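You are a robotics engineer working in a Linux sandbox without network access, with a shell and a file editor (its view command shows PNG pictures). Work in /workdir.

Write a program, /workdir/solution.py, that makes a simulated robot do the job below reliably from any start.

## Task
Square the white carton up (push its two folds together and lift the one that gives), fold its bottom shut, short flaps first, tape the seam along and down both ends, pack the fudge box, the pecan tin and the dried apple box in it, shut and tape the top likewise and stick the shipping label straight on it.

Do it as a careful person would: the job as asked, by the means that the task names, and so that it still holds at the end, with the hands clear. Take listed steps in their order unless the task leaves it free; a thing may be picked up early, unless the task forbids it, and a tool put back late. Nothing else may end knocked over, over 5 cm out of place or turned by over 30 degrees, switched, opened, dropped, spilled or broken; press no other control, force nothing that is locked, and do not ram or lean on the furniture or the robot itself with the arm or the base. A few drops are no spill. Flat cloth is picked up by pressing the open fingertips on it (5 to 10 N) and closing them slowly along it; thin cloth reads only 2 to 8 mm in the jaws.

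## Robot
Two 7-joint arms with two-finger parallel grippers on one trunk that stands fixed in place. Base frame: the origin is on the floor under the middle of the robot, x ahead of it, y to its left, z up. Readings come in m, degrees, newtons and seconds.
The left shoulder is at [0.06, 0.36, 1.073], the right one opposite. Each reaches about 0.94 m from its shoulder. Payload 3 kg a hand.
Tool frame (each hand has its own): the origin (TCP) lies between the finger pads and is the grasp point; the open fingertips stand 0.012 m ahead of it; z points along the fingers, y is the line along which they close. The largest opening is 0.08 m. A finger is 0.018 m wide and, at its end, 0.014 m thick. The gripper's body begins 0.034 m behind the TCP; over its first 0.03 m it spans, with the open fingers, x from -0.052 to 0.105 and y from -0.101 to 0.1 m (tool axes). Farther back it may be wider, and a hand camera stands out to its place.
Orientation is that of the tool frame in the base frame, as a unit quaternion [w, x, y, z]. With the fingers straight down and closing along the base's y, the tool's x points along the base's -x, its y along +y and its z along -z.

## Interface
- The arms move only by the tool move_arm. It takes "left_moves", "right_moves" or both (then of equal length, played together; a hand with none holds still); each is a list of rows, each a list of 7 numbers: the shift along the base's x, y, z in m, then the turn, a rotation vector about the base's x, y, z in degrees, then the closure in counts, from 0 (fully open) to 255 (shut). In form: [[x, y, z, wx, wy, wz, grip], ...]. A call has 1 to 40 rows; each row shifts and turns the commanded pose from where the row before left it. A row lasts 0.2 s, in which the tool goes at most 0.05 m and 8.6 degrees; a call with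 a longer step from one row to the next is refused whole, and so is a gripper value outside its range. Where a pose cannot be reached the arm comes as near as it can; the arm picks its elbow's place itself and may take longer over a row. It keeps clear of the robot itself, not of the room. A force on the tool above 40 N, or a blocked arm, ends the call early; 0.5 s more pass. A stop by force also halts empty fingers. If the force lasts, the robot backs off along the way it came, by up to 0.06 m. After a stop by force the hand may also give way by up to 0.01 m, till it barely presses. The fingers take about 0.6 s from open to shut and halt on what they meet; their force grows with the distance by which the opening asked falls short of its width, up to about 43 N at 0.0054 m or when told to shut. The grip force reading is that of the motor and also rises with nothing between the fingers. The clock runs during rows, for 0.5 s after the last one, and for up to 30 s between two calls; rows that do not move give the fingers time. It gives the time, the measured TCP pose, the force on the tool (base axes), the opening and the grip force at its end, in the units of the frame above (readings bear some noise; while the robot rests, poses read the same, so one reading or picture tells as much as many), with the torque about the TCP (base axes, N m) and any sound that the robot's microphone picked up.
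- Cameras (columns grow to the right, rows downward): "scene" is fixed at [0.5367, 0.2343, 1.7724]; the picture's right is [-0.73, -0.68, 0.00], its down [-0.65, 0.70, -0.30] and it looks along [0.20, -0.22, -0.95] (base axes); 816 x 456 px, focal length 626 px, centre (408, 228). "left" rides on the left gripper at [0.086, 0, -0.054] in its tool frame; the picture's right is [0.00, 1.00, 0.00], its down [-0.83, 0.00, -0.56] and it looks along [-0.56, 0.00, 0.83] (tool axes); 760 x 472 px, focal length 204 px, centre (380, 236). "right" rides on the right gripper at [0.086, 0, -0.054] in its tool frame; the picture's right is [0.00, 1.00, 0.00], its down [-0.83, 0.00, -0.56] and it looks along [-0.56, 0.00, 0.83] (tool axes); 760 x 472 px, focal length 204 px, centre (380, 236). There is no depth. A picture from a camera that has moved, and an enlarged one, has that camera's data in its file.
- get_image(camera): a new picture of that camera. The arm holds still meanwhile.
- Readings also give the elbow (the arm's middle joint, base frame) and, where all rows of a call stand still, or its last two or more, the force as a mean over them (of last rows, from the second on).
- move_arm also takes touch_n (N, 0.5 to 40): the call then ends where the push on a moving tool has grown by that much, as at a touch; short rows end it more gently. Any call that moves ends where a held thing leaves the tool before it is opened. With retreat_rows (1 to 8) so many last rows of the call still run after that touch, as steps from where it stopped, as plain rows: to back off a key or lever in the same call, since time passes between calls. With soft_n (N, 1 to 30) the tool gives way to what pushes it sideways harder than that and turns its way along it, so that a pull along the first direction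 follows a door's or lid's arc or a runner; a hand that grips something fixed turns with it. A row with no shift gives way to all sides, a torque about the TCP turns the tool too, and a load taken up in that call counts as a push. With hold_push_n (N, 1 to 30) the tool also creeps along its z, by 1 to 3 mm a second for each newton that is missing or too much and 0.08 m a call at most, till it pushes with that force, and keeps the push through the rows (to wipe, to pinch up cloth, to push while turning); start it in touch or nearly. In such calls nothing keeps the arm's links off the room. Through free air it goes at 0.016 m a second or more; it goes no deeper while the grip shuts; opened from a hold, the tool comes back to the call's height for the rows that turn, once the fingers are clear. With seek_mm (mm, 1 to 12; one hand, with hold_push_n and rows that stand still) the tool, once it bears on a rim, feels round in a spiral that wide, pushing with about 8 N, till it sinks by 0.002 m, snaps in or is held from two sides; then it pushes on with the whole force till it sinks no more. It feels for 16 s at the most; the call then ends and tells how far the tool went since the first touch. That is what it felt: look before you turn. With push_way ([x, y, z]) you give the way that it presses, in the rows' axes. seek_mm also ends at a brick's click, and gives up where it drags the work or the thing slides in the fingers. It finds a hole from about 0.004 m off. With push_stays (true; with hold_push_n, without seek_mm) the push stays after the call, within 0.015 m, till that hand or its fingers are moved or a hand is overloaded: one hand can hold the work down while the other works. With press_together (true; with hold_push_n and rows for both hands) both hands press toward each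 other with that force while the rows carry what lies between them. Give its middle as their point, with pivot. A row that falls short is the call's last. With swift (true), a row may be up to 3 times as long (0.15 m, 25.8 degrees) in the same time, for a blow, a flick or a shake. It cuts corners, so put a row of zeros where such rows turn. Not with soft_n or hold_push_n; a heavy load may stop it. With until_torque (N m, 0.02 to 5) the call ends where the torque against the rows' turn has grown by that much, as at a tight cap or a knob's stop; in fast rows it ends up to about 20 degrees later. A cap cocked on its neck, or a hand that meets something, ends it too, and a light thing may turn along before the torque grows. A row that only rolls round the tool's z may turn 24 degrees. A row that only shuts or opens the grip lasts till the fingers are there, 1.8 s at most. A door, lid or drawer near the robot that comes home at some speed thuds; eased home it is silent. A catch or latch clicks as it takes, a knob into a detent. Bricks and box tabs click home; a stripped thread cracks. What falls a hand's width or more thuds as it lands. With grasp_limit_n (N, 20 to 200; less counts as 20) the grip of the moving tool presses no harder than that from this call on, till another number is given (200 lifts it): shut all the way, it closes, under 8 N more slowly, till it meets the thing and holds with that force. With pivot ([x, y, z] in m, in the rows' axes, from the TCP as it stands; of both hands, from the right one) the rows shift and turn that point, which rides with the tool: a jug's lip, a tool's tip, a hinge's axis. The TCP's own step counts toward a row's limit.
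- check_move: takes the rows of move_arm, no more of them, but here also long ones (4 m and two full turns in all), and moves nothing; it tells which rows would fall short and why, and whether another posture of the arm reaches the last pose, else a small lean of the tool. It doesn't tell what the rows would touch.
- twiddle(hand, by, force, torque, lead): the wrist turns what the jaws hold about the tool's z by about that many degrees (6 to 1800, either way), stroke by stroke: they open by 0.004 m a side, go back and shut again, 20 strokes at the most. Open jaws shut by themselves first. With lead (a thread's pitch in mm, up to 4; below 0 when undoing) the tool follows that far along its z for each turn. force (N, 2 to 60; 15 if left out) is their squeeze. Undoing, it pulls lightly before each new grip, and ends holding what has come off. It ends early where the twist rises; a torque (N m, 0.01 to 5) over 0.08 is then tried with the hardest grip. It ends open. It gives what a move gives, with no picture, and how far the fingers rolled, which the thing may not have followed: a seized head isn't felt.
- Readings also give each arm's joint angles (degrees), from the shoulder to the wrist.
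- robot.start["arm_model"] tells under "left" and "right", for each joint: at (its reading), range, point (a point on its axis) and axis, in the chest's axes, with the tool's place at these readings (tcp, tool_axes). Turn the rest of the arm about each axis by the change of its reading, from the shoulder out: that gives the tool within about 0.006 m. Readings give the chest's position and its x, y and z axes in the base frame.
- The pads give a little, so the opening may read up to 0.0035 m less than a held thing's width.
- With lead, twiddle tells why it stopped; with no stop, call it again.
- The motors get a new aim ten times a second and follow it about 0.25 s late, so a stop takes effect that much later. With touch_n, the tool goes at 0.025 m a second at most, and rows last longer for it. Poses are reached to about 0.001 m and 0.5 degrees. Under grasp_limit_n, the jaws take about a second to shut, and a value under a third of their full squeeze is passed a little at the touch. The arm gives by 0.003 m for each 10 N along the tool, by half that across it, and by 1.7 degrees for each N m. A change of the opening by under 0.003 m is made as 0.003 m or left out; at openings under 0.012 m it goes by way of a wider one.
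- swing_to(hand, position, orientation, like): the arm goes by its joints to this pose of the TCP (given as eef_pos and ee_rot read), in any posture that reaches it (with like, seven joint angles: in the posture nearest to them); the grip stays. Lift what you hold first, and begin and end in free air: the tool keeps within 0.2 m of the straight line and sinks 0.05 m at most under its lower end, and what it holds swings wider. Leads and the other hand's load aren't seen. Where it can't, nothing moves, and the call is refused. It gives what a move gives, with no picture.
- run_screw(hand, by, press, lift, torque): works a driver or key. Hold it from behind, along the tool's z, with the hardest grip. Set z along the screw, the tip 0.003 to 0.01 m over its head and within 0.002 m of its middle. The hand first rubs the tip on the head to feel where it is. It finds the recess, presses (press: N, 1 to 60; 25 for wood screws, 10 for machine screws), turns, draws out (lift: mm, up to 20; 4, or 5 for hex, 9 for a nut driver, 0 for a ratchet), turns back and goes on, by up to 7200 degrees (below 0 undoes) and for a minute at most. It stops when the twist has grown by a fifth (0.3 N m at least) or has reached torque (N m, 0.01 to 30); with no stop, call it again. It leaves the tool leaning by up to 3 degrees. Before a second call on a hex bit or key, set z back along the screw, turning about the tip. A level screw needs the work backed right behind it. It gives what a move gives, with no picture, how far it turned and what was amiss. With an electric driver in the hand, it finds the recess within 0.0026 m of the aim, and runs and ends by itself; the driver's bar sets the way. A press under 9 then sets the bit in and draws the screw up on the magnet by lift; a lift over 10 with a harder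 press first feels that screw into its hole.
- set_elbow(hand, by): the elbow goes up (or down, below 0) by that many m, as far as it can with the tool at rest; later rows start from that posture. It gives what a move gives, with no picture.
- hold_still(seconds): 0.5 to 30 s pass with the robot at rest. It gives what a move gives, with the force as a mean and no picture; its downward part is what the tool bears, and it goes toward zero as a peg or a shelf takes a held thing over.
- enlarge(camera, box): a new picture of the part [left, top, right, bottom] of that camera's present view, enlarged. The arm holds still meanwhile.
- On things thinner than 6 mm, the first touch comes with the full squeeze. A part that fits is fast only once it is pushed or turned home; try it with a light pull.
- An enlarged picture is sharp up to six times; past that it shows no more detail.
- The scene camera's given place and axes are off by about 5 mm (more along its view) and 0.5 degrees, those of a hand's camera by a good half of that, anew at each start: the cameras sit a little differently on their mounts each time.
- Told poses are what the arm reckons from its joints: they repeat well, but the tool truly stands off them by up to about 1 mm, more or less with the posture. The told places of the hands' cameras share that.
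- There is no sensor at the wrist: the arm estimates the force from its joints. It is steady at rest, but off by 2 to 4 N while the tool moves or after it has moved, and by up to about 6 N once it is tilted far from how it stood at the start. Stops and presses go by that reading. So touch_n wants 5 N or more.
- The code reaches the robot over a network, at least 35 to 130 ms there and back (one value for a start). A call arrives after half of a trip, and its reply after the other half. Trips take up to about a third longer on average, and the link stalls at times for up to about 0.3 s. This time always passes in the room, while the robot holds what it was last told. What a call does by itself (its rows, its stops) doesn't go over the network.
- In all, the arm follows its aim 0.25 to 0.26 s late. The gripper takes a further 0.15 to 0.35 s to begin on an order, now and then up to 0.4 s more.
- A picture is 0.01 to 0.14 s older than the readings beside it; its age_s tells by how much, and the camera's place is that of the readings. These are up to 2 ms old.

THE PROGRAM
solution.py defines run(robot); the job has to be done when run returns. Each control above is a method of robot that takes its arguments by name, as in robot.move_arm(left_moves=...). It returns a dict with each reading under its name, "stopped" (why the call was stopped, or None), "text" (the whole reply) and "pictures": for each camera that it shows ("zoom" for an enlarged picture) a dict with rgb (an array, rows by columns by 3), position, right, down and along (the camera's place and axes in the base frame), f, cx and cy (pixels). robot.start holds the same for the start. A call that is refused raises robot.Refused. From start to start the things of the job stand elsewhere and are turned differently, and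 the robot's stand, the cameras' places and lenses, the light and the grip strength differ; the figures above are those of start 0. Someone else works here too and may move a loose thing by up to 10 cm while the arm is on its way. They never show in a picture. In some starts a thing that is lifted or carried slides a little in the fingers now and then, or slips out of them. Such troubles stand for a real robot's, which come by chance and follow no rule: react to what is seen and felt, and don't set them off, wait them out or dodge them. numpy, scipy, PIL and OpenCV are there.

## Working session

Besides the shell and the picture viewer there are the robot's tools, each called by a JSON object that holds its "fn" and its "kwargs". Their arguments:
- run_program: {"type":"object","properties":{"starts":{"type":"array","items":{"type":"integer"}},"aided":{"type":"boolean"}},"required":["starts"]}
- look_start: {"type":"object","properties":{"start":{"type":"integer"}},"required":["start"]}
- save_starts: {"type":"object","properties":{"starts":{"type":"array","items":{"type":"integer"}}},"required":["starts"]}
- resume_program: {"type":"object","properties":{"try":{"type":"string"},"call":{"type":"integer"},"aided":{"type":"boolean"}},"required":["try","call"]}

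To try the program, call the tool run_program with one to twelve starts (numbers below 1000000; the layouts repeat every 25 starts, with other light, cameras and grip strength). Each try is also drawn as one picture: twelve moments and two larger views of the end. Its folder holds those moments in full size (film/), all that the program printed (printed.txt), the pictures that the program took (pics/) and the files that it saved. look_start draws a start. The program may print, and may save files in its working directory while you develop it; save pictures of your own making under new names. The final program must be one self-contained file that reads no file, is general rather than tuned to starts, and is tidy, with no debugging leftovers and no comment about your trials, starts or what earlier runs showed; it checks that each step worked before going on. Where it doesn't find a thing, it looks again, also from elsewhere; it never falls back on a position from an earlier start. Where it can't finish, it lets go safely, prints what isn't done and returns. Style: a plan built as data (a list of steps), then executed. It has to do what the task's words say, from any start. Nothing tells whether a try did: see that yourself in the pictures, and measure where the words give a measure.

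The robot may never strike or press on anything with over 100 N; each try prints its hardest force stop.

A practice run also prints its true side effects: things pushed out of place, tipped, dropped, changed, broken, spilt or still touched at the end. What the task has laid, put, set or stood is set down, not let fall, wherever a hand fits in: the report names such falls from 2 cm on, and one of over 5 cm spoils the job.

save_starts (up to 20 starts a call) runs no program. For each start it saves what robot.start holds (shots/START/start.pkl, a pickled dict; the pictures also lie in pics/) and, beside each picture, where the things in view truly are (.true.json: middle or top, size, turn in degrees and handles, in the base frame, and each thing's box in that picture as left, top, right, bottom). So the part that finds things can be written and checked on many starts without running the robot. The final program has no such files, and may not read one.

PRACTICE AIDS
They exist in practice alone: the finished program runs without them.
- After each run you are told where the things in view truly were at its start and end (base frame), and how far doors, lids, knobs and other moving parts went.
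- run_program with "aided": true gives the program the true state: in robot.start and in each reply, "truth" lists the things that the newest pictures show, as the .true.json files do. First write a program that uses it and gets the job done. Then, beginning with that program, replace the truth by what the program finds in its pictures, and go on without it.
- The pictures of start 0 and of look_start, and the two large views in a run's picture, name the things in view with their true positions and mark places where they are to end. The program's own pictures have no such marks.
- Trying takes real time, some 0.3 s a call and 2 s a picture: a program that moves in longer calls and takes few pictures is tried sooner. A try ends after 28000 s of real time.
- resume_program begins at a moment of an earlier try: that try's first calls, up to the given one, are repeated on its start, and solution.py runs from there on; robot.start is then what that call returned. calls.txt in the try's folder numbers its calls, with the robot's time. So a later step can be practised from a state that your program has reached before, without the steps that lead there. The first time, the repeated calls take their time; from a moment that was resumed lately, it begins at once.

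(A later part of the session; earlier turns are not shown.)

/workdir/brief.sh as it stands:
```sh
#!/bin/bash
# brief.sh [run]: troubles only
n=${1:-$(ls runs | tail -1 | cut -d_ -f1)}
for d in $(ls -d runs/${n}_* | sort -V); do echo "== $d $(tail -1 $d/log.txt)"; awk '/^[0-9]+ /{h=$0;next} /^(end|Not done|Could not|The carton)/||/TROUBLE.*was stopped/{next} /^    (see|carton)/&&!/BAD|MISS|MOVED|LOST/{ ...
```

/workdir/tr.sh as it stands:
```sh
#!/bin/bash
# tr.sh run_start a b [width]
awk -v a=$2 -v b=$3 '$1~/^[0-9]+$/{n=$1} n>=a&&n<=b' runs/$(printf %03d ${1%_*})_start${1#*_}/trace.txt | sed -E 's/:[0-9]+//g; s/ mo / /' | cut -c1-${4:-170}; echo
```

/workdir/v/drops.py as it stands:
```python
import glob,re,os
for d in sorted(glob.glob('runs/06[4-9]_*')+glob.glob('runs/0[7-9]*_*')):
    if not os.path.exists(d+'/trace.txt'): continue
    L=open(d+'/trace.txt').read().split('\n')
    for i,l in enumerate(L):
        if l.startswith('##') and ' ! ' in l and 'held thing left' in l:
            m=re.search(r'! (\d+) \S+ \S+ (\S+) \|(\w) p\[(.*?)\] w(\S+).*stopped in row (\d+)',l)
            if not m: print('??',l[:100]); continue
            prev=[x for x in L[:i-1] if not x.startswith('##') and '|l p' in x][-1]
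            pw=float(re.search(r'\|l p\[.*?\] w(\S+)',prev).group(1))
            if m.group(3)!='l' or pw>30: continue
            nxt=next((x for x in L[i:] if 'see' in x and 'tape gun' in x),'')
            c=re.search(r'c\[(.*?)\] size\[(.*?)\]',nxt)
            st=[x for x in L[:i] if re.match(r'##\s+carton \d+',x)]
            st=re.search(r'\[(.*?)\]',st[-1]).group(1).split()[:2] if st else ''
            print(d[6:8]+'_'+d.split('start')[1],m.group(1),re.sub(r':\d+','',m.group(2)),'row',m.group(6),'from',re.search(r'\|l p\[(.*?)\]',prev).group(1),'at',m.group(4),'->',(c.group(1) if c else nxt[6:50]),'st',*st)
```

```bash
cd /workdir && W=170 ./brief.sh 078
```

```text
== runs/078_start175 end @541 1052s
6 tape one half of the bottom @96 193s
   ! 141 278s mo lower:1436<set_down:1443 |l p[678 542 61] w0.0 F[-1 -0 2] q[-31 38 17 114 57 12 82] stopped in row 7 (left hand): the held thing left the tool; the comma
   TROUBLE 142 Trouble('the tape gun has not come down flat')
    see 157 tape gun [1 0 0]  [0. 0. 0. 0.] LOST? c[0.734 0.538 0.769] size[0.307 0.125 0.058]
== runs/078_start176 end @672 1347s
6 tape one half of the bottom @70 137s
   ! 87 170s mo roll_tape:1939<tape_half:1964 |l p[651 333 399] w0.0 F[-2 -6 4] q[-8 -9 11 131 126 23 -80] |r p[665 51 194] w29.8 F[2 1 7] q[-0 40 34 98 57 35 67] stopped
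6 tape one half of the bottom @110 214s
    see 146 tape gun [2 2 1]  [0. 0. 0. 0.] MOVED [-99 43] -1 LOST? c[0.8   0.353 0.769] size[0.307 0.125 0.058]
15 pack the dried apple box @377 791s
   ! 387 812s mo carry:1429<pack:2007 |r p[642 -11 230] w14.9 F[2 -0 -0] q[-6 34 46 99 -40 56 -102] stopped in row 12 (right hand): the held thing left the tool; the comm
    see 402 dried apple box [2 -0 1]  [ 0.005  0.    -3.5    0.   ] MOVED [19 268] 45 LOST? c[ 0.643 -0.073  0.76 ] size[0.05  0.085 0.04 ]
15 pack the dried apple box @405 834s
    see 422 dried apple box [0 -0 1]   MOVED [2 32] -40
   TROUBLE 422 Trouble("the dried apple box can't be reached")
== runs/078_start177 end @606 1177s
1 make room @3 4s
   TROUBLE 83 Trouble('the carton does not slide to where there is room')
15 pack the dried apple box @359 706s
    see 361 dried apple box [1 0 0]   MOVED [8 27] -32
   TROUBLE 361 Trouble("the dried apple box can't be reached")
== runs/078_start178 end @748 1514s
7 turn the carton round @193 392s
    carton 201 [ 0.637  0.118 85.385] [87 90 90 90 90]  err [-0 -1 -0 2 -14 -12 1 -72] [0.74 0.01 0.08] BAD
8 tape the other half of the bottom @214 445s
   ! 227 467s mo carry:1429<roll_tape:1935 |l p[717 612 94] w0.0 F[-1 1 1] q[-51 45 31 103 35 21 65] stopped in row 5 (left hand): the held thing left the tool; the comma
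    see 243 tape gun [1 -1 0]  [0. 0. 0. 0.] MOVED [22 -49] -21 LOST? c[0.787 0.617 0.769] size[0.307 0.125 0.058]
8 tape the other half of the bottom @248 506s
   ! 290 583s mo carry:1429<set_down:1442 |l p[682 509 219] w0.0 F[-1 1 2] q[-62 25 50 122 71 18 -16] stopped in row 9 (left hand): the held thing left the tool; the comm
8 tape the other half of the bottom @311 625s
    see 314 tape gun [-0 -51 -1] BAD [-0.001 -3.5    0.     1.   ] MOVED [53 4] -4 LOST? c[0.824 0.355 0.768] size[0.307 0.125 0.058]
   TROUBLE 315 Trouble('the left hand fell short of its aim')
8 tape the other half of the bottom @325 652s
    see 357 tape gun [-6 -51 0] BAD [0. 0. 0. 1.] MOVED [54 1] 1 LOST? c[0.716 0.361 0.767] size[0.307 0.125 0.058]
    see 372 tape gun [-2 -51 0] BAD [0. 0. 0. 1.] MOVED [50 30] -0 LOST? c[0.698 0.518 0.767] size[0.307 0.125 0.058]
    see 410 tape gun [2 -2 -1]  [0. 0. 0. 0.] LOST? c[0.718 0.538 0.769] size[0.307 0.125 0.058]
13 pack the fudge box @463 964s
    see 465 fudge box [0 -0 -1]   MOVED [16 14] -38
   TROUBLE 465 Trouble("the fudge box can't be reached")
13 pack the fudge box @473 984s
    see 481 fudge box [2 1 0]   MOVED [-0 -83] -1
   ! 489 1015s mo carry:1429<set_down:1442 |r p[639 -230 76] w2.8 F[0 0 1] q[-6 37 20 107 -18 52 2] stopped in row 10 (right hand): the held thing left the tool; the comm
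    see 504 fudge box [1 3 -0]  [0. 0. 0. 0.] MOVED [2 21] -41 LOST? c[ 0.638 -0.239  0.758] size[0.1   0.052 0.036]
20 tape the other half of the top @666 1345s
   ! 706 1421s mo carry:1429<set_down:1442 |l p[670 564 88] w0.0 F[-1 0 0] q[-33 36 11 109 44 35 63] stopped in row 17 (left hand): the held thing left the tool; the comm
    see 722 tape gun [-0 -0 1]  [0. 0. 0. 0.] MOVED [28 -20] -40 LOST? c[0.76  0.53  0.769] size[0.307 0.125 0.058]
21 lay the label on the lid @725 1461s
Traceback (most recent call last):
  File "solution.py", line 2259, in run
    try: _run(spy)
         ~~~~^^^^^
  File "solution.py", line 2102, in run
    step.action(job, *step.arguments)
    ~~~~~~~~~~~^^^^^^^^^^^^^^^^^^^^^^
  File "solution.py", line 2246, in action
    if spy.clock>CFG.get('cap',1350): raise SystemError('cap')
                                      ^^^^^^^^^^^^^^^^^^^^^^^^
SystemError: cap

== runs/078_start179 end @564 1028s
13 pack the fudge box @255 479s
   ! 263 495s mo carry:1429<pack:2007 |r p[615 -163 169] w34.2 F[0 -1 -2] q[-19 29 44 112 -37 58 -41] stopped in row 4 (right hand): the held thing left the tool; the com
    see 281 fudge box [-0 -0 -1]  [0. 0. 0. 0.] LOST? c[ 0.617 -0.163  0.758] size[0.1   0.052 0.036]
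14 pack the pecan tin @302 556s
    see 308 pecan tin [-2 1 0]   MOVED [-73 -36] 0
   ! 316 582s mo carry:1429<pack:2007 |r p[704 -124 220] w34.6 F[-1 -2 -1] q[-27 42 59 99 -52 56 -120] stopped in row 10 (right hand): the held thing left the tool; the c
    see 336 pecan tin [1 -1 0]  [0. 0. 0. 0.] MOVED [-1 162] 0 LOST? c[ 0.734 -0.173  0.771] size[0.056 0.056 0.062]
15 pack the dried apple box @357 645s
   refused 375 swing_to right [-34 14 45 122 69 60 55] it found no way there; nothing moved
== runs/078_start180 end @599 1130s
1 make room @3 3s
   ! 15 33s mo carry:1429<set_down:1442 |r p[787 -198 159] w34.1 F[-0 -1 1] q[7 43 10 82 -22 51 -108] stopped in row 3 (right hand): the held thing left the tool; the com
    see 30 pecan tin [-3 3 0]  [0. 0. 0. 0.] LOST? c[ 0.792 -0.175  0.771] size[0.056 0.056 0.062]
14 pack the pecan tin @296 556s
    see 304 pecan tin [1 -1 0]   MOVED [-6 68] 0
   TROUBLE 304 Trouble("the pecan tin can't be reached")
14 pack the pecan tin @314 583s
   ! 336 634s mo carry:1429<pack:2007 |r p[839 -128 207] w0.0 F[0 -1 -1] q[-6 62 46 56 -50 68 -130] stopped in row 4 (right hand): the held thing left the tool; the comma
    see 353 pecan tin [-2 0 0]  [0. 0. 0. 0.] MOVED [23 -2] 0 LOST? c[ 0.861 -0.13   0.771] size[0.056 0.056 0.062]
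== runs/078_start181 end @606 1180s
1 make room @3 3s
   TROUBLE 101 Trouble('the carton does not slide to where there is room')
== runs/078_start182 end @513 1020s
== runs/078_start183 end @582 1114s
1 make room @3 3s
   ! 13 33s mo carry:1429<set_down:1442 |r p[620 -191 103] w48.8 F[-0 -2 0] q[11 24 5 126 -24 20 -128] stopped in row 4 (right hand): the held thing left the tool; the co
    see 29 pecan tin [1 0 0]  [0. 0. 0. 0.] MOVED [13 8] 0 LOST? c[ 0.666 -0.149  0.771] size[0.056 0.056 0.062]
== runs/078_start184 end @580 1104s
13 pack the fudge box @254 503s
    see 264 fudge box [-1 -0 -0]   MOVED [48 -70] 1
   TROUBLE 264 Trouble("the fudge box can't be reached")
13 pack the fudge box @272 532s
    see 290 fudge box [-1 -1 0]   MOVED [7 24] -23
20 tape the other half of the top @464 876s
   ! 477 898s mo carry:1429<roll_tape:1935 |l p[714 547 88] w0.0 F[-0 -2 2] q[-50 44 35 110 31 14 76] stopped in row 4 (left hand): the held thing left the tool; the comm
    see 493 tape gun [0 2 -0]  [0. 0. 0. 0.] LOST? c[0.747 0.54  0.769] size[0.307 0.125 0.058]
== runs/078_start185 end @537 1037s
== runs/078_start186 end @553 1062s
17:02:11
```

```bash
cd /workdir && R=078 python3 - < v/drops.py; ls runs | tail -15
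```

```text
64_3 259 roll_tape<tape_half row 17 from 647 374 345 at 648 415 320 ->  see tape gun [ 0.576  0.29  10.25   0.      st 0.653 0.13
64_5 219 travel<carry row 5 from 731 542 54 at 730 524 139 -> 0.787 0.535 0.769 st 0.676 0.121
64_8 120 travel<carry row 6 from 752 576 54 at 739 534 179 -> 0.776 0.5   0.769 st 0.676 0.131
64_8 459 travel<carry row 13 from 665 433 263 at 695 528 118 -> 0.782 0.472 0.769 st 0.663 0.131
?? ##    ! 97 184s sw travel:1187<carry:1396 |l p[727 443 304] w0.0 F[-2 2 1] q[-13 13 6 116 70 25 -17]
69_131 299 travel<carry row 9 from 691 722 54 at 686 632 209 -> 0.77  0.621 0.769 st 0.66 0.198
69_131 626 travel<carry row 4 from 745 671 55 at 743 647 137 -> 0.737 0.632 0.769 st 0.683 0.193
69_131 680 travel<carry row 10 from 698 676 55 at 707 576 227 -> 0.733 0.52  0.769 st 0.659 0.19
69_132 209 travel<carry row 7 from 816 582 55 at 776 551 179 -> 0.824 0.524 0.769 st 0.635 0.161
69_132 522 travel<carry row 8 from 620 464 253 at 708 518 208 -> 0.775 0.467 0.769 st 0.649 0.172
69_136 453 travel<carry row 7 from 788 630 55 at 786 553 146 ->  see tape gun [  0.909   0.528 -43.125   0.  st 0.707 0.074
?? ##    ! 131 257s sw travel:1197<carry:1405 |l p[662 407 359] w0.0 F[-4 -2 -2] q[-58 -2 46 129 92 44 
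69_139 507 travel<carry row 10 from 686 539 54 at 715 448 225 -> 0.734 0.286 0.827 st 0.655 0.095
69_146 377 travel<carry row 4 from 792 660 55 at 790 645 113 ->  see tape gun [  0.855   0.606 -24.75    0.0 st 0.659 0.123
69_146 441 travel<carry row 15 from 789 665 54 at 763 489 253 ->  see tape gun [  0.92    0.296 -98.75    0.0 st 0.659 0.123
72_1103 263 carry row 5 from 659 575 54 at 667 548 97 -> 0.721 0.527 0.769 st 0.637 0.131
72_1106 370 carry<set_down row 4 from 708 604 54 at 698 599 99 -> 0.708 0.574 0.769 st 0.671 0.2
72_1114 392 carry row 6 from 606 540 56 at 626 511 101 -> 0.653 0.479 0.769 st 0.632 0.099
72_1120 189 carry<set_down row 10 from 634 732 56 at 563 764 68 ->  see tape gun [  0.638   0.713 -51.469   0.  st 0.6 0.363
72_1121 312 carry row 10 from 688 562 55 at 705 507 128 -> 0.738 0.471 0.769 st 0.651 0.132
73_155 168 carry<roll_tape row 5 from 797 487 55 at 783 496 95 ->  see tape gun [  0.891   0.457 -26.031   0.  st 0.675 0.116
76_165 126 carry<roll_tape row 4 from 796 494 55 at 786 506 86 -> 0.842 0.469 0.769 st 0.653 0.166
76_165 229 carry<roll_tape row 19 from 786 484 54 at 738 485 180 -> 0.769 0.386 0.769 st 0.643 0.164
76_166 202 roll_tape<tape_half row 6 from 704 482 186 at 694 454 400 ->  see tape gun False st 0.655 0.159
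76_170 44 lower<set_down row 5 from 696 752 80 at 696 752 60 ->  see tape gun [  0.788   0.721 -22.625   0.  st 0.633 0.374
76_170 521 lower<set_down row 6 from 714 728 81 at 715 729 55 -> 0.761 0.677 0.769 st 0.595 0.335
76_171 38 carry<set_down row 5 from 664 587 55 at 677 617 82 -> 0.717 0.582 0.769 st 0.702 0.211
76_171 64 carry<set_down row 4 from 661 578 55 at 674 620 78 -> 0.711 0.574 0.769 st 0.702 0.211
76_171 455 carry<roll_tape row 14 from 658 627 57 at 734 510 147 -> 0.77  0.491 0.769 st 0.661 0.135
76_171 502 carry<roll_tape row 12 from 696 571 55 at 747 489 144 -> 0.792 0.437 0.769 st 0.66 0.136
76_172 178 carry<roll_tape row 7 from 674 651 57 at 682 614 103 -> 0.723 0.619 0.769 st 0.623 0.199
76_173 382 carry<set_down row 17 from 678 397 254 at 805 429 100 ->  see tape gun [  0.91    0.389 -87.125   0.  st 0.636 0.106
76_173 453 carry<roll_tape row 5 from 828 426 56 at 818 437 94 ->  see tape gun [  0.88    0.385 -39.688   0.  st 0.629 0.105
76_174 106 carry<roll_tape row 12 from 733 615 56 at 720 522 142 -> 0.792 0.491 0.769 st 0.659 0.144
76_174 173 feel<roll_tape row 3 from 643 462 234 at 643 455 232 ->  see tape gun False st 0.659 0.144
78_175 141 lower<set_down row 7 from 677 541 80 at 678 542 61 -> 0.734 0.538 0.769 st 0.681 0.131
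78_178 227 carry<roll_tape row 5 from 705 657 54 at 717 612 94 -> 0.787 0.617 0.769 st 0.637 0.118
78_178 290 carry<set_down row 9 from 643 410 326 at 682 509 219 ->  see tape gun [  0.813   0.319 -88.625   0.0 st 0.637 0.118
78_178 706 carry<set_down row 17 from 682 406 254 at 670 564 88 -> 0.76  0.53  0.769 st 0.651 0.116
78_184 477 carry<roll_tape row 4 from 694 562 55 at 714 547 88 -> 0.747 0.54  0.769 st 0.692 0.123
076_start173
076_start174
077_start174
078_start175
078_start176
078_start177
078_start178
078_start179
078_start180
078_start181
078_start182
078_start183
078_start184
078_start185
078_start186
```

```bash
cd /workdir && ./tr.sh 78_176 72 125 330; ls runs/078_start176; cat runs/078_start176/printed.txt | tail -20
```

```text
72 143s hold_shut<tape_half |r p[662 54 205] w49.9 F[2 1 10] q[0 39 33 99 56 36 69] 
##     carton 73 [ 0.661  0.142 -0.256] [87 77 76 89 89]  err [1 1 0 -0 1 -1 1 0] [0.64 0.   0.  ] 
74 145s hold_shut<tape_half |r p[662 53 203] w30.1 F[1 1 9] q[0 39 33 99 56 36 69] 
75 147s hold_shut<tape_half |r p[663 54 193] w29.8 F[-1 2 12] q[0 40 33 98 56 36 68] 
76 148s hold_shut<tape_half |r p[663 54 192] w29.8 F[0 2 22] q[0 40 33 98 56 36 68] 
##     carton 77 [ 0.661  0.142 -0.256] [87 90 90 90 90]  err [1 1 2 -0 -0 -1 0 0] [0.67 0.   0.  ] 
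78 152s travel<approach |l p[824 474 146] w80.0 F[-2 -3 0] q[13 47 -27 88 63 34 108] |r p[663 54 192] w29.8 F[1 3 22] q[0 40 33 98 56 36 68] 
##     see 79 tape gun [-1 -0 0]  
80 156s approach<tape_half |l p[813 478 68] w60.1 F[-2 -2 1] q[9 54 -22 86 70 29 101] |r p[663 54 192] w29.8 F[0 3 22] q[0 40 33 98 56 36 68] 
82 158s take<tape_half |l p[825 473 36] w60.1 F[-2 -3 2] q[8 59 -20 81 70 28 101] |r p[663 54 192] w29.8 F[0 2 22] q[0 40 33 98 56 36 68] 
83 160s take<tape_half |l p[825 473 35] w22.0 F[-3 -2 1] q[8 59 -20 81 70 28 101] |r p[663 54 192] w29.8 F[0 3 22] q[0 40 33 98 56 36 68] 
84 161s take<tape_half |l p[825 473 56] w22.0 F[-2 -2 -3] q[10 57 -23 82 70 30 103] |r p[663 54 192] w29.8 F[0 3 22] q[0 40 33 98 56 36 68] 
85 166s carry<roll_tape |l p[852 445 186] w22.0 F[-2 -4 1] q[-20 53 3 75 84 65 -65] |r p[663 54 192] w29.8 F[0 3 22] q[0 40 33 98 56 36 68] 
86 168s roll_tape<tape_half |l p[837 420 403] w24.2 F[-3 -4 1] q[-16 30 2 82 76 60 -56] |r p[663 54 192] w29.8 F[1 3 23] q[0 40 33 98 56 36 68] 
87 170s roll_tape<tape_half |l p[651 333 399] w0.0 F[-2 -6 4] q[-8 -9 11 131 126 23 -80] |r p[665 51 194] w29.8 F[2 1 7] q[-0 40 34 98 57 35 67] 
##    ! 87 170s roll_tape<tape_half |l p[651 333 399] w0.0 F[-2 -6 4] q[-8 -9 11 131 126 23 -80] |r p[665 51 194] w29.8 F[2 1 7] q[-0 40 34 98 57 35 67] stopped in row 8 (left hand): the force on the tool passed its limit at 40 N (the readings are from after the stop); the commanded pose is now the measured one
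##    TROUBLE 87 Trouble('a move was stopped (stopped in row 8 (left hand): the force on the tool passed its limit at 40 N (the readings are from after the stop); the commanded pose is now the measured one)')
## Could not tape one half of the bottom: a move was stopped (stopped in row 8 (left hand): the force on the tool passed its limit at 40 N (the readings are from after the stop); the commanded pose is now the measured one).
88 171s let_go |l p[652 335 398] w0.0 F[-3 -4 4] q[-8 -9 11 131 126 22 -81] |r p[664 54 195] w29.8 F[2 1 7] q[0 40 34 98 56 36 67] 
89 172s let_go |l p[652 335 398] w20.1 F[-3 -4 4] q[-8 -9 11 131 126 23 -81] |r p[664 54 195] w29.8 F[2 1 7] q[0 40 34 98 56 36 67] 
90 173s let_go |l p[652 335 398] w20.1 F[-3 -4 4] q[-8 -9 11 131 126 23 -81] |r p[664 54 195] w29.8 F[2 1 7] q[0 40 34 98 56 36 67] 
91 174s let_go |r p[664 54 196] w49.9 F[2 2 6] q[0 40 34 98 56 36 67] 
92 176s let_go |r p[664 17 218] w50.2 F[0 4 2] q[-4 35 33 102 57 40 67] 
93 177s let_go |r p[664 16 297] w49.9 F[0 4 1] q[-4 27 33 101 55 45 75] 
94 181s travel<go_home |l p[732 388 300] w80.0 F[-2 -3 5] q[-17 39 -1 76 57 98 56] |r p[567 -100 298] w80.0 F[-1 2 0] q[-21 5 35 130 82 58 52] 
95 181s travel<go_home |l p[733 389 299] w80.0 F[-2 -3 5] q[-17 39 -1 76 58 98 56] |r p[567 -100 298] w80.0 F[-1 2 0] q[-21 5 35 130 82 58 52] 
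96 182s travel<go_home |l p[732 385 299] w80.0 F[-2 -2 4] q[-17 39 -1 77 58 98 56] |r p[568 -103 300] w80.0 F[2 1 0] q[-21 4 35 130 81 58 52] 
97 184s sw go_home<observe |l p[731 385 300] w80.0 F[-1 -3 3] q[-47 46 43 79 32 85 67] 
##     carton 99 [0.651 0.101 3.336] [87 53 53 89 89]  err [2 1 0 -1 -2 1 1 1] [0.7  0.01 0.03] 
100 187s travel<lookouts |l p[676 320 300] w80.0 F[-1 -2 3] q[-44 23 42 103 26 68 70] |r p[644 -39 300] w80.0 F[1 2 1] q[-6 18 32 110 40 42 90] 
103 190s travel<lookouts |l p[660 520 420] w80.0 F[-2 -2 2] q[-53 23 36 82 19 91 70] |r p[660 -200 420] w80.0 F[2 2 2] q[-16 8 24 101 32 71 86] 
##     see tape gun [  0.849   0.242 165.75    0.004   0.875  -0.875   3.   ]
106 212s travel<go_home |l p[731 386 301] w80.0 F[-1 -3 5] q[-46 46 42 80 34 85 66] |r p[568 -103 300] w80.0 F[1 2 0] q[-15 4 28 130 82 58 52] 
107 213s travel<go_home |l p[732 385 300] w80.0 F[-2 -2 5] q[-46 46 42 80 34 85 66] 
108 214s travel<go_home |l p[732 385 300] w80.0 F[-1 -2 5] q[-46 46 42 79 33 85 66] 
##     carton 110 [0.651 0.101 3.336] [87 53 53 89 89]  err [1 1 0 -1 -2 0 1 1] [0.69 0.01 0.01] 
## 6 tape one half of the bottom @110 214s
111 218s travel<make_way |r p[509 -400 420] w80.0 F[1 4 0] q[-33 -15 13 123 35 86 62] 
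112 226s travel<shove_gun |l p[833 183 133] w0.0 F[-2 -2 1] q[-22 63 51 77 -61 44 -153] 
113 227s travel<shove_gun |l p[833 183 133] w0.0 F[-2 -1 1] q[-22 63 51 77 -61 45 -153] 
114 228s travel<shove_gun |l p[834 183 135] w0.0 F[-2 -2 0] q[-22 63 51 77 -61 45 -153] 
115 232s shove_gun<tip_gun_over |l p[856 272 95] w0.0 F[-2 -3 1] q[-27 68 48 73 -59 42 -162] 
116 241s travel<go_home |l p[730 383 301] w80.0 F[0 -3 4] q[-46 45 41 80 34 85 66] |r p[568 -103 300] w80.0 F[2 4 1] q[-14 4 28 130 82 58 52] 
117 242s travel<go_home |l p[730 383 301] w80.0 F[0 -3 4] q[-46 45 41 80 34 85 66] 
118 243s travel<go_home |l p[731 384 300] w80.0 F[-1 -3 4] q[-46 46 41 80 34 85 66] 
##     carton 120 [0.649 0.114 5.634] [88 53 53 89 89]  err [1 1 -0 -1 -2 1 0 1] [0.68 0.01 0.01] 
121 245s travel<lookouts |l p[676 321 299] w80.0 F[-1 -2 2] q[-42 23 40 103 27 68 70] |r p[645 -39 300] w80.0 F[2 3 -0] q[-4 17 29 110 41 42 90] 
122 246s travel<lookouts |l p[675 320 300] w80.0 F[-1 -2 2] q[-42 23 40 103 27 68 70] 
123 247s travel<lookouts |l p[676 319 299] w80.0 F[-2 -2 2] q[-42 23 40 103 27 68 70] 

calls.txt
ck_0.pkl
ck_1.pkl
ck_10.pkl
ck_11.pkl
ck_12.pkl
ck_13.pkl
ck_14.pkl
ck_15.pkl
ck_15_405.pkl
ck_15_432.pkl
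ck_16.pkl
ck_17.pkl
ck_18.pkl
ck_19.pkl
ck_2.pkl
ck_20.pkl
ck_21.pkl
ck_22.pkl
ck_23.pkl
ck_3.pkl
ck_4.pkl
ck_5.pkl
ck_6.pkl
ck_6_110.pkl
ck_7.pkl
ck_8.pkl
ck_9.pkl
film
film.png
log.txt
pics
printed.txt
rows.pkl
see_003_dried.pk
see_003_flat.pk
see_003_fudge.pk
see_003_label.pk
see_003_pecan.pk
see_003_tape.pk
see_022_carton.pk
see_031_carton.pk
see_038_carton.pk
see_043_carton.pk
see_070_carton.pk
see_073_carton.pk
see_077_carton.pk
see_079_tape.pk
see_099_carton.pk
see_105_tape.pk
see_110_carton.pk
see_120_carton.pk
see_128_tape.pk
see_133_carton.pk
see_140_carton.pk
see_146_tape.pk
see_149_carton.pk
see_154_tape.pk
see_176_carton.pk
see_179_carton.pk
see_183_carton.pk
see_185_tape.pk
see_225_carton.pk
see_236_carton.pk
see_247_carton.pk
see_254_carton.pk
see_256_tape.pk
see_298_carton.pk
see_306_carton.pk
see_317_carton.pk
see_327_carton.pk
see_336_carton.pk
see_339_fudge.pk
see_352_fudge.pk
see_357_carton.pk
see_361_pecan.pk
see_372_pecan.pk
see_377_carton.pk
see_381_dried.pk
see_396_carton.pk
see_402_dried.pk
see_405_carton.pk
see_410_dried.pk
see_422_dried.pk
see_432_carton.pk
see_436_dried.pk
see_440_dried.pk
see_454_dried.pk
see_465_dried.pk
see_471_carton.pk
see_479_carton.pk
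see_484_carton.pk
see_507_carton.pk
see_510_carton.pk
see_514_carton.pk
see_516_tape.pk
see_558_carton.pk
see_565_carton.pk
see_579_carton.pk
see_584_carton.pk
see_586_tape.pk
see_628_carton.pk
see_632_label.pk
see_651_carton.pk
see_660_carton.pk
see_662_tape.pk
solution.py
trace.txt
```

```bash
cd /workdir && sed -n 1,2000p src/e_job.py | sed -n '/def roll_tape/,/def pack/p'; cat src/f_run.py
```

```text
    def roll_tape(self):
        """Roll tape from past the middle of the seam to its left end and, against the right hand, down the wall; then cut it."""
        rig, carton = self.rig, self.scene.carton
        place, rim = carton.place, carton.rim

        def at(y, z, slant):
            on_wall = y > END + 0.008 or z < 0
            return Place(0, y, on_wall * (carton.shear - 90)).pose(rolling(0, rim + z, slant))

        # The more level the gun, the harder it can press on the wall without turning in the jaws.
        chart = self.scene.heights(but=[GUN, CARTON])
        level = next((slant for slant in (82, 74) if clears(place.pose(at(0.125, -0.045, slant)), chart, 0.008)), 66)
        course = [at(0.1, 0.05, 48), at(-0.008, 0.05, 50), at(-0.008, 0.028, 50), at(0.106, 0.012, 50),
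                  at(0.125, -0.045, level), at(0.13, -0.045, 28), at(0.21, -0.03, 35)]
        low, raised = self.poise()
        self.carry(low)
        rig.move(BASE, {LEFT: [raised]})
        rig.limber(LEFT, [place.pose(pose) for pose in course])
        self.check_held()
        rig.move(place, {LEFT: course[:3]})
        heights = sweep(0.023, 0.003, 0.002)
        z = heights[self.feel(place, [at(-0.008, z, 50) for z in heights], Z, 6)]
        rig.move(place, {LEFT: [at(0.106, z - 0.0005, 50)]}, 0.006)
        rig.move(place, {RIGHT: [holding(rim, 0.012, 0.03), backing(carton, 0.027, 0.014), backing(carton, -0.012, 0.014), backing(carton, -0.012)]}, 0.012)
        corner = [at(END + 0.0145 * sin(angle), z - 0.009 * (1 - cos(angle)), 50 + angle / 6) for angle in range(0, 91, 15)]
        rig.move(place, {LEFT: corner}, 0.004, 4)
        ys, z = sweep(END + 0.018, END - 0.014, 0.002), z - 0.017
        rig.move(place, {LEFT: [at(ys[0], z, slant) for slant in sweep(65, level, 6)[1:]]}, 0.012)
        y = ys[self.feel(place, [at(y, z, level) for y in ys], Y, 5.5)] - 0.0025
        rig.move(place, {LEFT: [at(y, -0.045, level)], RIGHT: [backing(carton, -0.04)]}, 0.005)
        slants = sweep(level, 28, 7)[1:]
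        rig.move(place, {LEFT: [at(y + max(0, 0.02 * sin(47 - slant)), -0.045, slant) for slant in slants],
                         RIGHT: [backing(carton, np.interp(slant, (35, 55), (-0.025, -0.04))) for slant in slants]}, 0.013, 3.6)
        rig.move(place, {LEFT: [at(0.17, -0.045, 28)], RIGHT: [backing(carton, -0.025, 0.025)]}, 0.008)
        rig.move(place, {LEFT: course[-1:], RIGHT: [backing(carton, 0.06, 0.03)]})

    def tape_half(self):
        """Hold the flaps shut, tape the left half of the seam and the left end, and put the gun down."""
        self.ready_gun()
        self.centre()
        if self.taped(LEFT):
            return
        self.hold_shut()
        self.take(self.approach(GUN, neat=True))
        self.roll_tape()
        self.set_down(self.scene.things[GUN].place)
        self.observe()
        if not self.taped(LEFT):
            raise Trouble("the tape has not stuck")

    def return_gun(self):
        gun, home = self.scene.things[GUN], self.gun_home
        vacant = not cells(self.scene.heights(but=[GUN, "clutter"], margin=0), gun.at(home).roof()).any()
        if vacant and (home.distance(gun) > 0.03 or abs(wrap(gun.yaw - home.yaw)) > 15) and self.choose_hold(GUN, spot=home):
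            self.transfer(GUN, spot=home)

    # -------- packing and labelling

    def slot(self, thing):
        """The hand's pose for letting go of a thing low in the carton, clear of what is in it, and how the thing then lies."""
        (_, width, height), place, arm = thing.size, self.scene.carton.place, self.rig.arms[self.held.hand]
        chart, choices = self.scene.heights(but=[thing.name, CARTON, "clutter"], margin=0), []
        for y, dip in SLOTS:
            lands = y + height * sin(dip)
            packed = thing.resting(place.shifted(packing(y, 0, dip).p[0], lands))
            under = np.maximum(cells(chart, packed.roof()), FLOOR)
            touching = under.max() + height * cos(dip) + width / 2 * abs(sin(dip))
            points = hand_points(place.pose(packing(y, 0, dip).jaws(width + 0.012)))
            z = max(touching + 0.003 * (dip == 0), 0.047 if dip else 0.071, (cells(chart, points) - points[:, 2]).max() + 0.003)
            cost = 30 * (z - touching) + 200 * max(0, under.max() + height - 0.087) + (under < under.max() - 0.005).mean()
            cost += 500 * max(0, 0.004 - arm.slack(place.pose(packing(y, 0.2, dip))))
            choices.append((cost + 0.01 * abs(dip) + 5 * abs(lands - PACKING_ORDER[thing.name]), y, z, dip, packed._replace(lift=under.max())))
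        _, y, z, dip, packed = min(choices)
        return packing(y, z, dip), packed

    def packed(self, thing):


# A step that fails is begun again from so many steps back.
Step = namedtuple("Step", "what action arguments back", defaults=[(), 0])
PLAN = [
    Step("find the things", Job.survey),
    Step("make room", Job.clear_table),
    Step("square the carton up", Job.square_up, back=1),
    Step("stand it bottom up", Job.stand_up),
    Step("fold the bottom's short flaps", Job.fold_short_flaps),
    Step("fold the bottom's long flaps", Job.fold_long_flaps, back=1),
    Step("tape one half of the bottom", Job.tape_half),
    Step("turn the carton round", Job.spin),
    Step("tape the other half of the bottom", Job.tape_half),
    Step("lay the carton on its side", Job.lay_down),
    Step("stand it on its bottom", Job.stand_up),
    Step("spread the top's short flaps", Job.spread_short_flaps),
    Step("spread the top's long flaps", Job.spread_long_flaps),
    *(Step(f"pack the {name}", Job.pack, (name,)) for name in PACKING_ORDER),
    Step("fold the top's short flaps", Job.fold_short_flaps),
    Step("fold the top's long flaps", Job.fold_long_flaps, back=1),
    Step("tape one half of the top", Job.tape_half),
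    Step("turn the carton round again", Job.spin),
    Step("tape the other half of the top", Job.tape_half),
    Step("lay the label on the lid", Job.lay_label),
    Step("press the label down", Job.press_label),
    Step("put the tape gun back", Job.return_gun),
]
ATTEMPTS = 6


def run(robot):
    job, index, failures, upset = Job(robot), 0, Counter(), False
    while index < len(PLAN):
        step = PLAN[index]
        try:
            if upset:
                job.recover()
            step.action(job, *step.arguments)
            index, upset = index + 1, False
        except (Trouble, robot.Refused) as trouble:
            print(f"Could not {step.what}: {trouble}.")
            job.let_go()
            failures[index] += 1
            if failures[index] == ATTEMPTS:
                print("Not done: " + "; ".join(later.what for later in PLAN[index:]) + ".")
                return
            index, upset = index - step.back, True
    print("The carton is packed, taped and labelled.")
```

View /workdir/runs/078_start176/film.png

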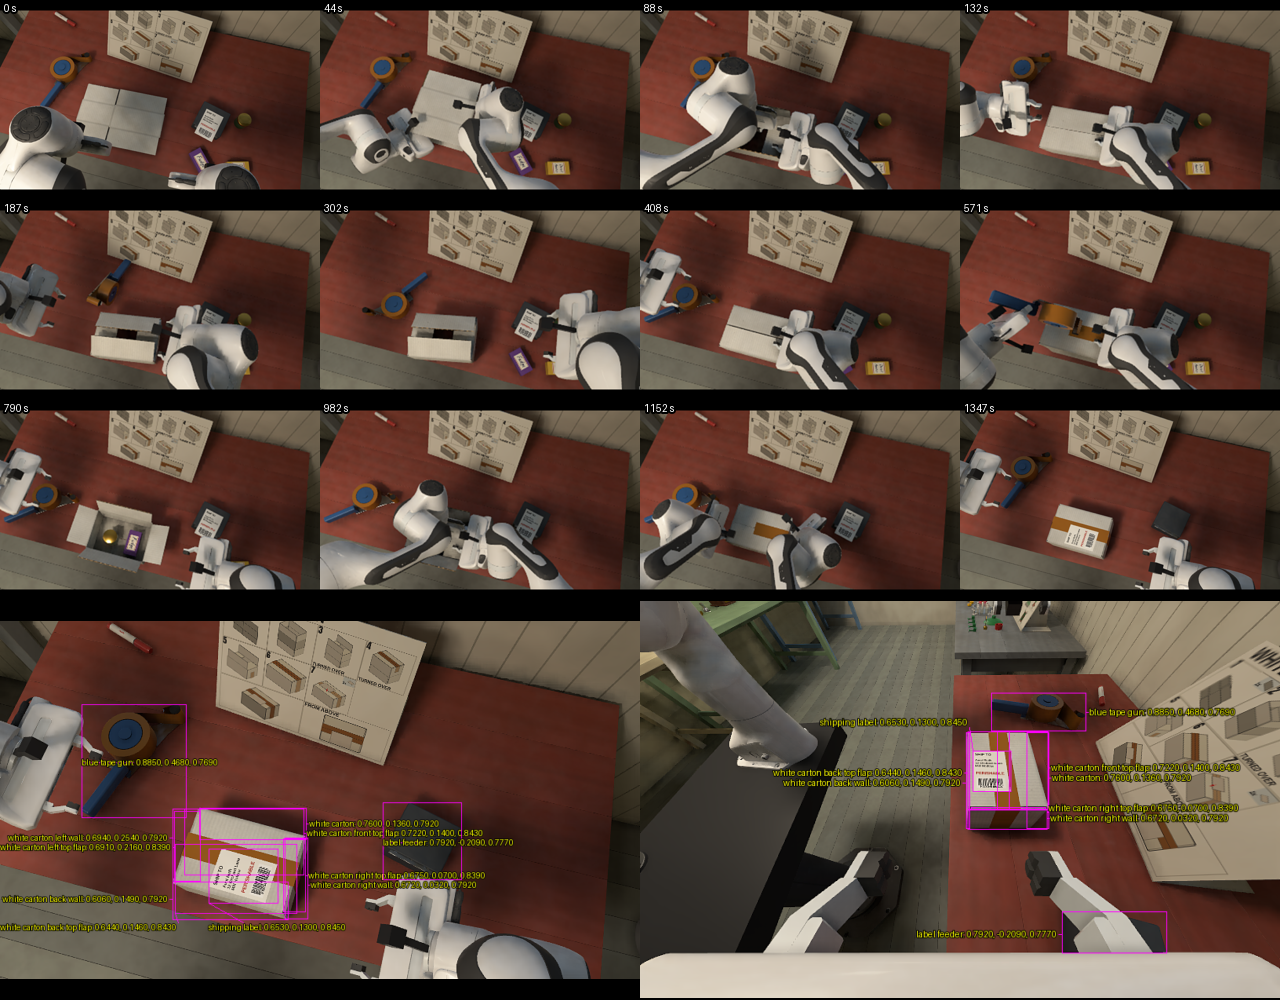

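```bash
cd /workdir && sed -n '/def check_held/,/def set_down/p' src/d_hand.py; sed -n '/def poise/,/^    def [a-oq-z]/p' src/d_hand.py; cat runs/078_start176/log.txt | head -50
```

```text
    def check_held(self):
        name, hand, _ = self.held
        if self.rig.opening(hand) < 0.012:
            self.lose()
            raise Trouble(f"the {name} is not in the hand")

    def take(self, hold, neat=True):
        (name, hand, grasp), rig = hold, self.rig
        thing = self.scene.things[name]
        if name == GUN:
            self.gun_home = self.gun_home or thing.place
        rig.move(thing, {hand: [grasp.backed(0.025), grasp]}, 0.007)
        self.held = hold
        rig.move(thing, {hand: [grasp.jaws(0)] * (1 if neat else 8)}, grasp_limit_n=200 if name == GUN else 20)
        self.check_held()
        if neat and abs(rig.opening(hand) - (np.ptp(HANDLE[:, 1]) if name == GUN else thing.size[1])) > 0.015:
            self.lose()
            raise Trouble(f"the {name} is askew in the hand")
        rig.shift(hand, 0.02 * Z, 0.01)

    def carry(self, goal):
        """Take what is held to a pose of the hand, as low as the things on the way allow; the heavy gun goes round the carton."""
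        (name, hand, grasp), start = self.held, self.rig.aim[self.held.hand]
        roof, chart = self.scene.things[name].resting(BASE).roof(), self.scene.heights(but=[name], margin=0.02)
        bulk = np.vstack([(np.vstack([roof, roof * (1, 1, 0)]) - grasp.p) @ grasp.R, HAND_POINTS])
        for height, bend in product(sweep(0.05, 0.5, 0.01), (0, 0.05, 0.1) if name == GUN else [0]):
            way = [pose.moved(max(0, height - pose.p[2]) * Z).jaws(0) for pose in (start, goal)]
            if bend:
                straight = between(*way)
                way.insert(1, straight[len(straight) // 2].moved(bend * Y))
            points = np.vstack([bulk @ pose.R.T + pose.p for pose in way[:1] + line(way)])
            if (points[:, 2] > cells(chart, points) + 0.025).all():
                break
        self.rig.fly(BASE, {hand: way + [goal.jaws(0)]}, direct=name == GUN)
        self.check_held()

    def lower(self, pose):
        """Bring what is held down to the pose, or only till it meets something; tell whether it got there."""
        rig, hand = self.rig, self.held.hand
        with suppress(Trouble):
            rig.move(BASE, {hand: [pose.jaws(0)]}, 0.005, touch_n=20)
        return rig.pose(hand).p[2] < pose.p[2] + 0.008

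    def set_down(self, spot):
    def poise(self):
        """The poses for raising the gun beside the carton: far from the table's edge, and turned so that the elbow can swing."""
        chart, under = self.scene.heights(but=[GUN, CARTON], margin=0.02), lattice(((-0.04, 0.04), (-0.02, 0.22), (0, 0)), 0.02)
        spots = [self.station.shifted(x, 0.19, -25) for x in (0.11, 0.08, 0.05, 0.02)]
        spot = min(spots, key=lambda spot: cells(chart, spot.point(under)).max())
        return [spot.pose(rolling(0, z, slant)) for z, slant in ((0.045, 55), (self.scene.carton.rim + 0.06, 44))]

    def choose_hold(self, name, neat=False, spot=None):
0 find the things @0 0s
    carton 3 [ 0.75   0.172 -2.   ] [2 0 0 0 0] lying err [-0 0 0 0 0 0 0 0]  
    see tape gun [  0.911   0.469 -19.969   0.      0.      0.      0.   ]
    see 3 fudge box [1 1 1]  
    see 3 pecan tin [0 -2 0]  
    see 3 dried apple box [2 -0 1]  
    see 3 label feeder [-1 0 1]  
1 make room @3 3s
2 square the carton up @6 16s
    carton 22 [ 0.76   0.137 -6.934] [84 -2 2 43 -0] lying err [-0 1 1 1 2 -3 1 4] [0.88 0.01 0.04] 
3 stand it bottom up @22 53s
    carton 31 [ 0.661  0.141 -4.87 ] [82 -4 -0 43 -0]  err [0 0 0 1 2 0 1 0] [0.58 0.01 0.01] 
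4 fold the bottom's short flaps @31 69s
    carton 38 [ 0.663  0.143 -2.301] [87 -1 -0 60 106]  err [-1 1 -0 -1 -2 0 -2 -1] [0.5 0.  0. ] 
    carton 43 [ 0.663  0.142 -2.311] [87 -1 -0 92 92]  err [-0 2 2 -0 -2 2 -2 -2] [0.4  0.01 0.  ] 
5 fold the bottom's long flaps @43 94s
    carton 70 [ 0.661  0.142 -0.256] [87 44 44 89 89]  err [1 1 0 -0 -1 0 1 1] [0.69 0.01 0.  ] 
6 tape one half of the bottom @70 137s
    carton 73 [ 0.661  0.142 -0.256] [87 77 76 89 89]  err [1 1 0 -0 1 -1 1 0] [0.64 0.   0.  ] 
    carton 77 [ 0.661  0.142 -0.256] [87 90 90 90 90]  err [1 1 2 -0 -0 -1 0 0] [0.67 0.   0.  ] 
    see 79 tape gun [-1 -0 0]  
   ! 87 170s mo roll_tape:1939<tape_half:1964 |l p[651 333 399] w0.0 F[-2 -6 4] q[-8 -9 11 131 126 23 -80] |r p[665 51 194] w29.8 F[2 1 7] q[-0 40 34 98 57 35 67] stopped in row 8 (left hand): the force on the tool passed its limit at 40 N (the readings are from after the stop); the commanded pose is now the measured one
   TROUBLE 87 Trouble('a move was stopped (stopped in row 8 (left hand): the force on the tool passed its limit at 40 N (the readings are from after the stop); the commanded pose is now the measured one)')
Could not tape one half of the bottom: a move was stopped (stopped in row 8 (left hand): the force on the tool passed its limit at 40 N (the readings are from after the stop); the commanded pose is now the measured one).
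    carton 99 [0.651 0.101 3.336] [87 53 53 89 89]  err [2 1 0 -1 -2 1 1 1] [0.7  0.01 0.03] 
    see tape gun [  0.849   0.242 165.75    0.004   0.875  -0.875   3.   ]
    carton 110 [0.651 0.101 3.336] [87 53 53 89 89]  err [1 1 0 -1 -2 0 1 1] [0.69 0.01 0.01] 
6 tape one half of the bottom @110 214s
    carton 120 [0.649 0.114 5.634] [88 53 53 89 89]  err [1 1 -0 -1 -2 1 0 1] [0.68 0.01 0.01] 
    see tape gun [  0.87    0.322 142.75    0.      0.      0.      0.   ]
    carton 133 [0.649 0.114 5.634] [88 53 53 89 89]  err [1 1 0 -1 -2 0 0 1] [0.68 0.01 0.01] 
    carton 140 [0.649 0.114 5.634] [88 53 53 89 89]  err [1 1 0 -1 -2 1 0 1] [0.68 0.01 0.01] 
    see 146 tape gun [2 2 1]  [0. 0. 0. 0.] MOVED [-99 43] -1 LOST? c[0.8   0.353 0.769] size[0.307 0.125 0.058]
    carton 149 [0.649 0.114 5.634] [88 53 53 89 89]  err [1 1 0 -1 -2 1 0 1] [0.66 0.01 0.  ] 
    see 154 tape gun [-2 3 1]  
    carton 176 [ 0.658  0.141 -5.125] [90 51 51 87 87]  err [0 1 0 0 -1 1 2 -0] [0.66 0.01 0.  ] 
    carton 179 [ 0.657  0.141 -5.125] [90 78 77 89 89]  err [-0 2 0 0 0 -0 -0 -1] [0.65 0.01 0.  ] 
    carton 183 [ 0.657  0.141 -4.87 ] [90 90 90 90 90]  err [0 1 0 0 -3 -5 0 0] [0.66 0.   0.  ] 
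    see 185 tape gun [-1 1 0]  
    carton 225 [ 0.653  0.14  -4.359] [89 90 90 90 90]  err [1 1 0 0 -1 -0 0 0] [0.73 0.   0.  ] 
7 turn the carton round @225 488s
    carton 236 [ 0.658  0.141 84.596] [89 90 90 90 90]  err [3 0 0 0 -1 -3 0 0] [0.7  0.01 0.01] 
    carton 247 [  0.665   0.143 175.641] [89 90 90 90 90]  err [-0 -1 -0 0 -1 -0 0 0] [0.77 0.01 0.03] 
8 tape the other half of the bottom @247 541s
    carton 254 [ 0.665  0.143 -4.359] [89 90 90 90 90]  err [1 1 -0 -0 -0 -0 0 0] [0.68 0.   0.  ] 
    see 256 tape gun [-0 0 0]  
    carton 298 [ 0.665  0.141 -4.359] [89 90 90 90 90]  err [-0 0 -0 -0 -0 -3 0 0] [0.72 0.01 0.02] 
9 lay the carton on its side @298 638s
    carton 306 [ 0.661  0.14  -4.87 ] [91 0 -5 0 -0] lying err [-0 2 -0 0 0 -1 -0 0] [0.81 0.01 0.  ] 
10 stand it on its bottom @306 654s
```

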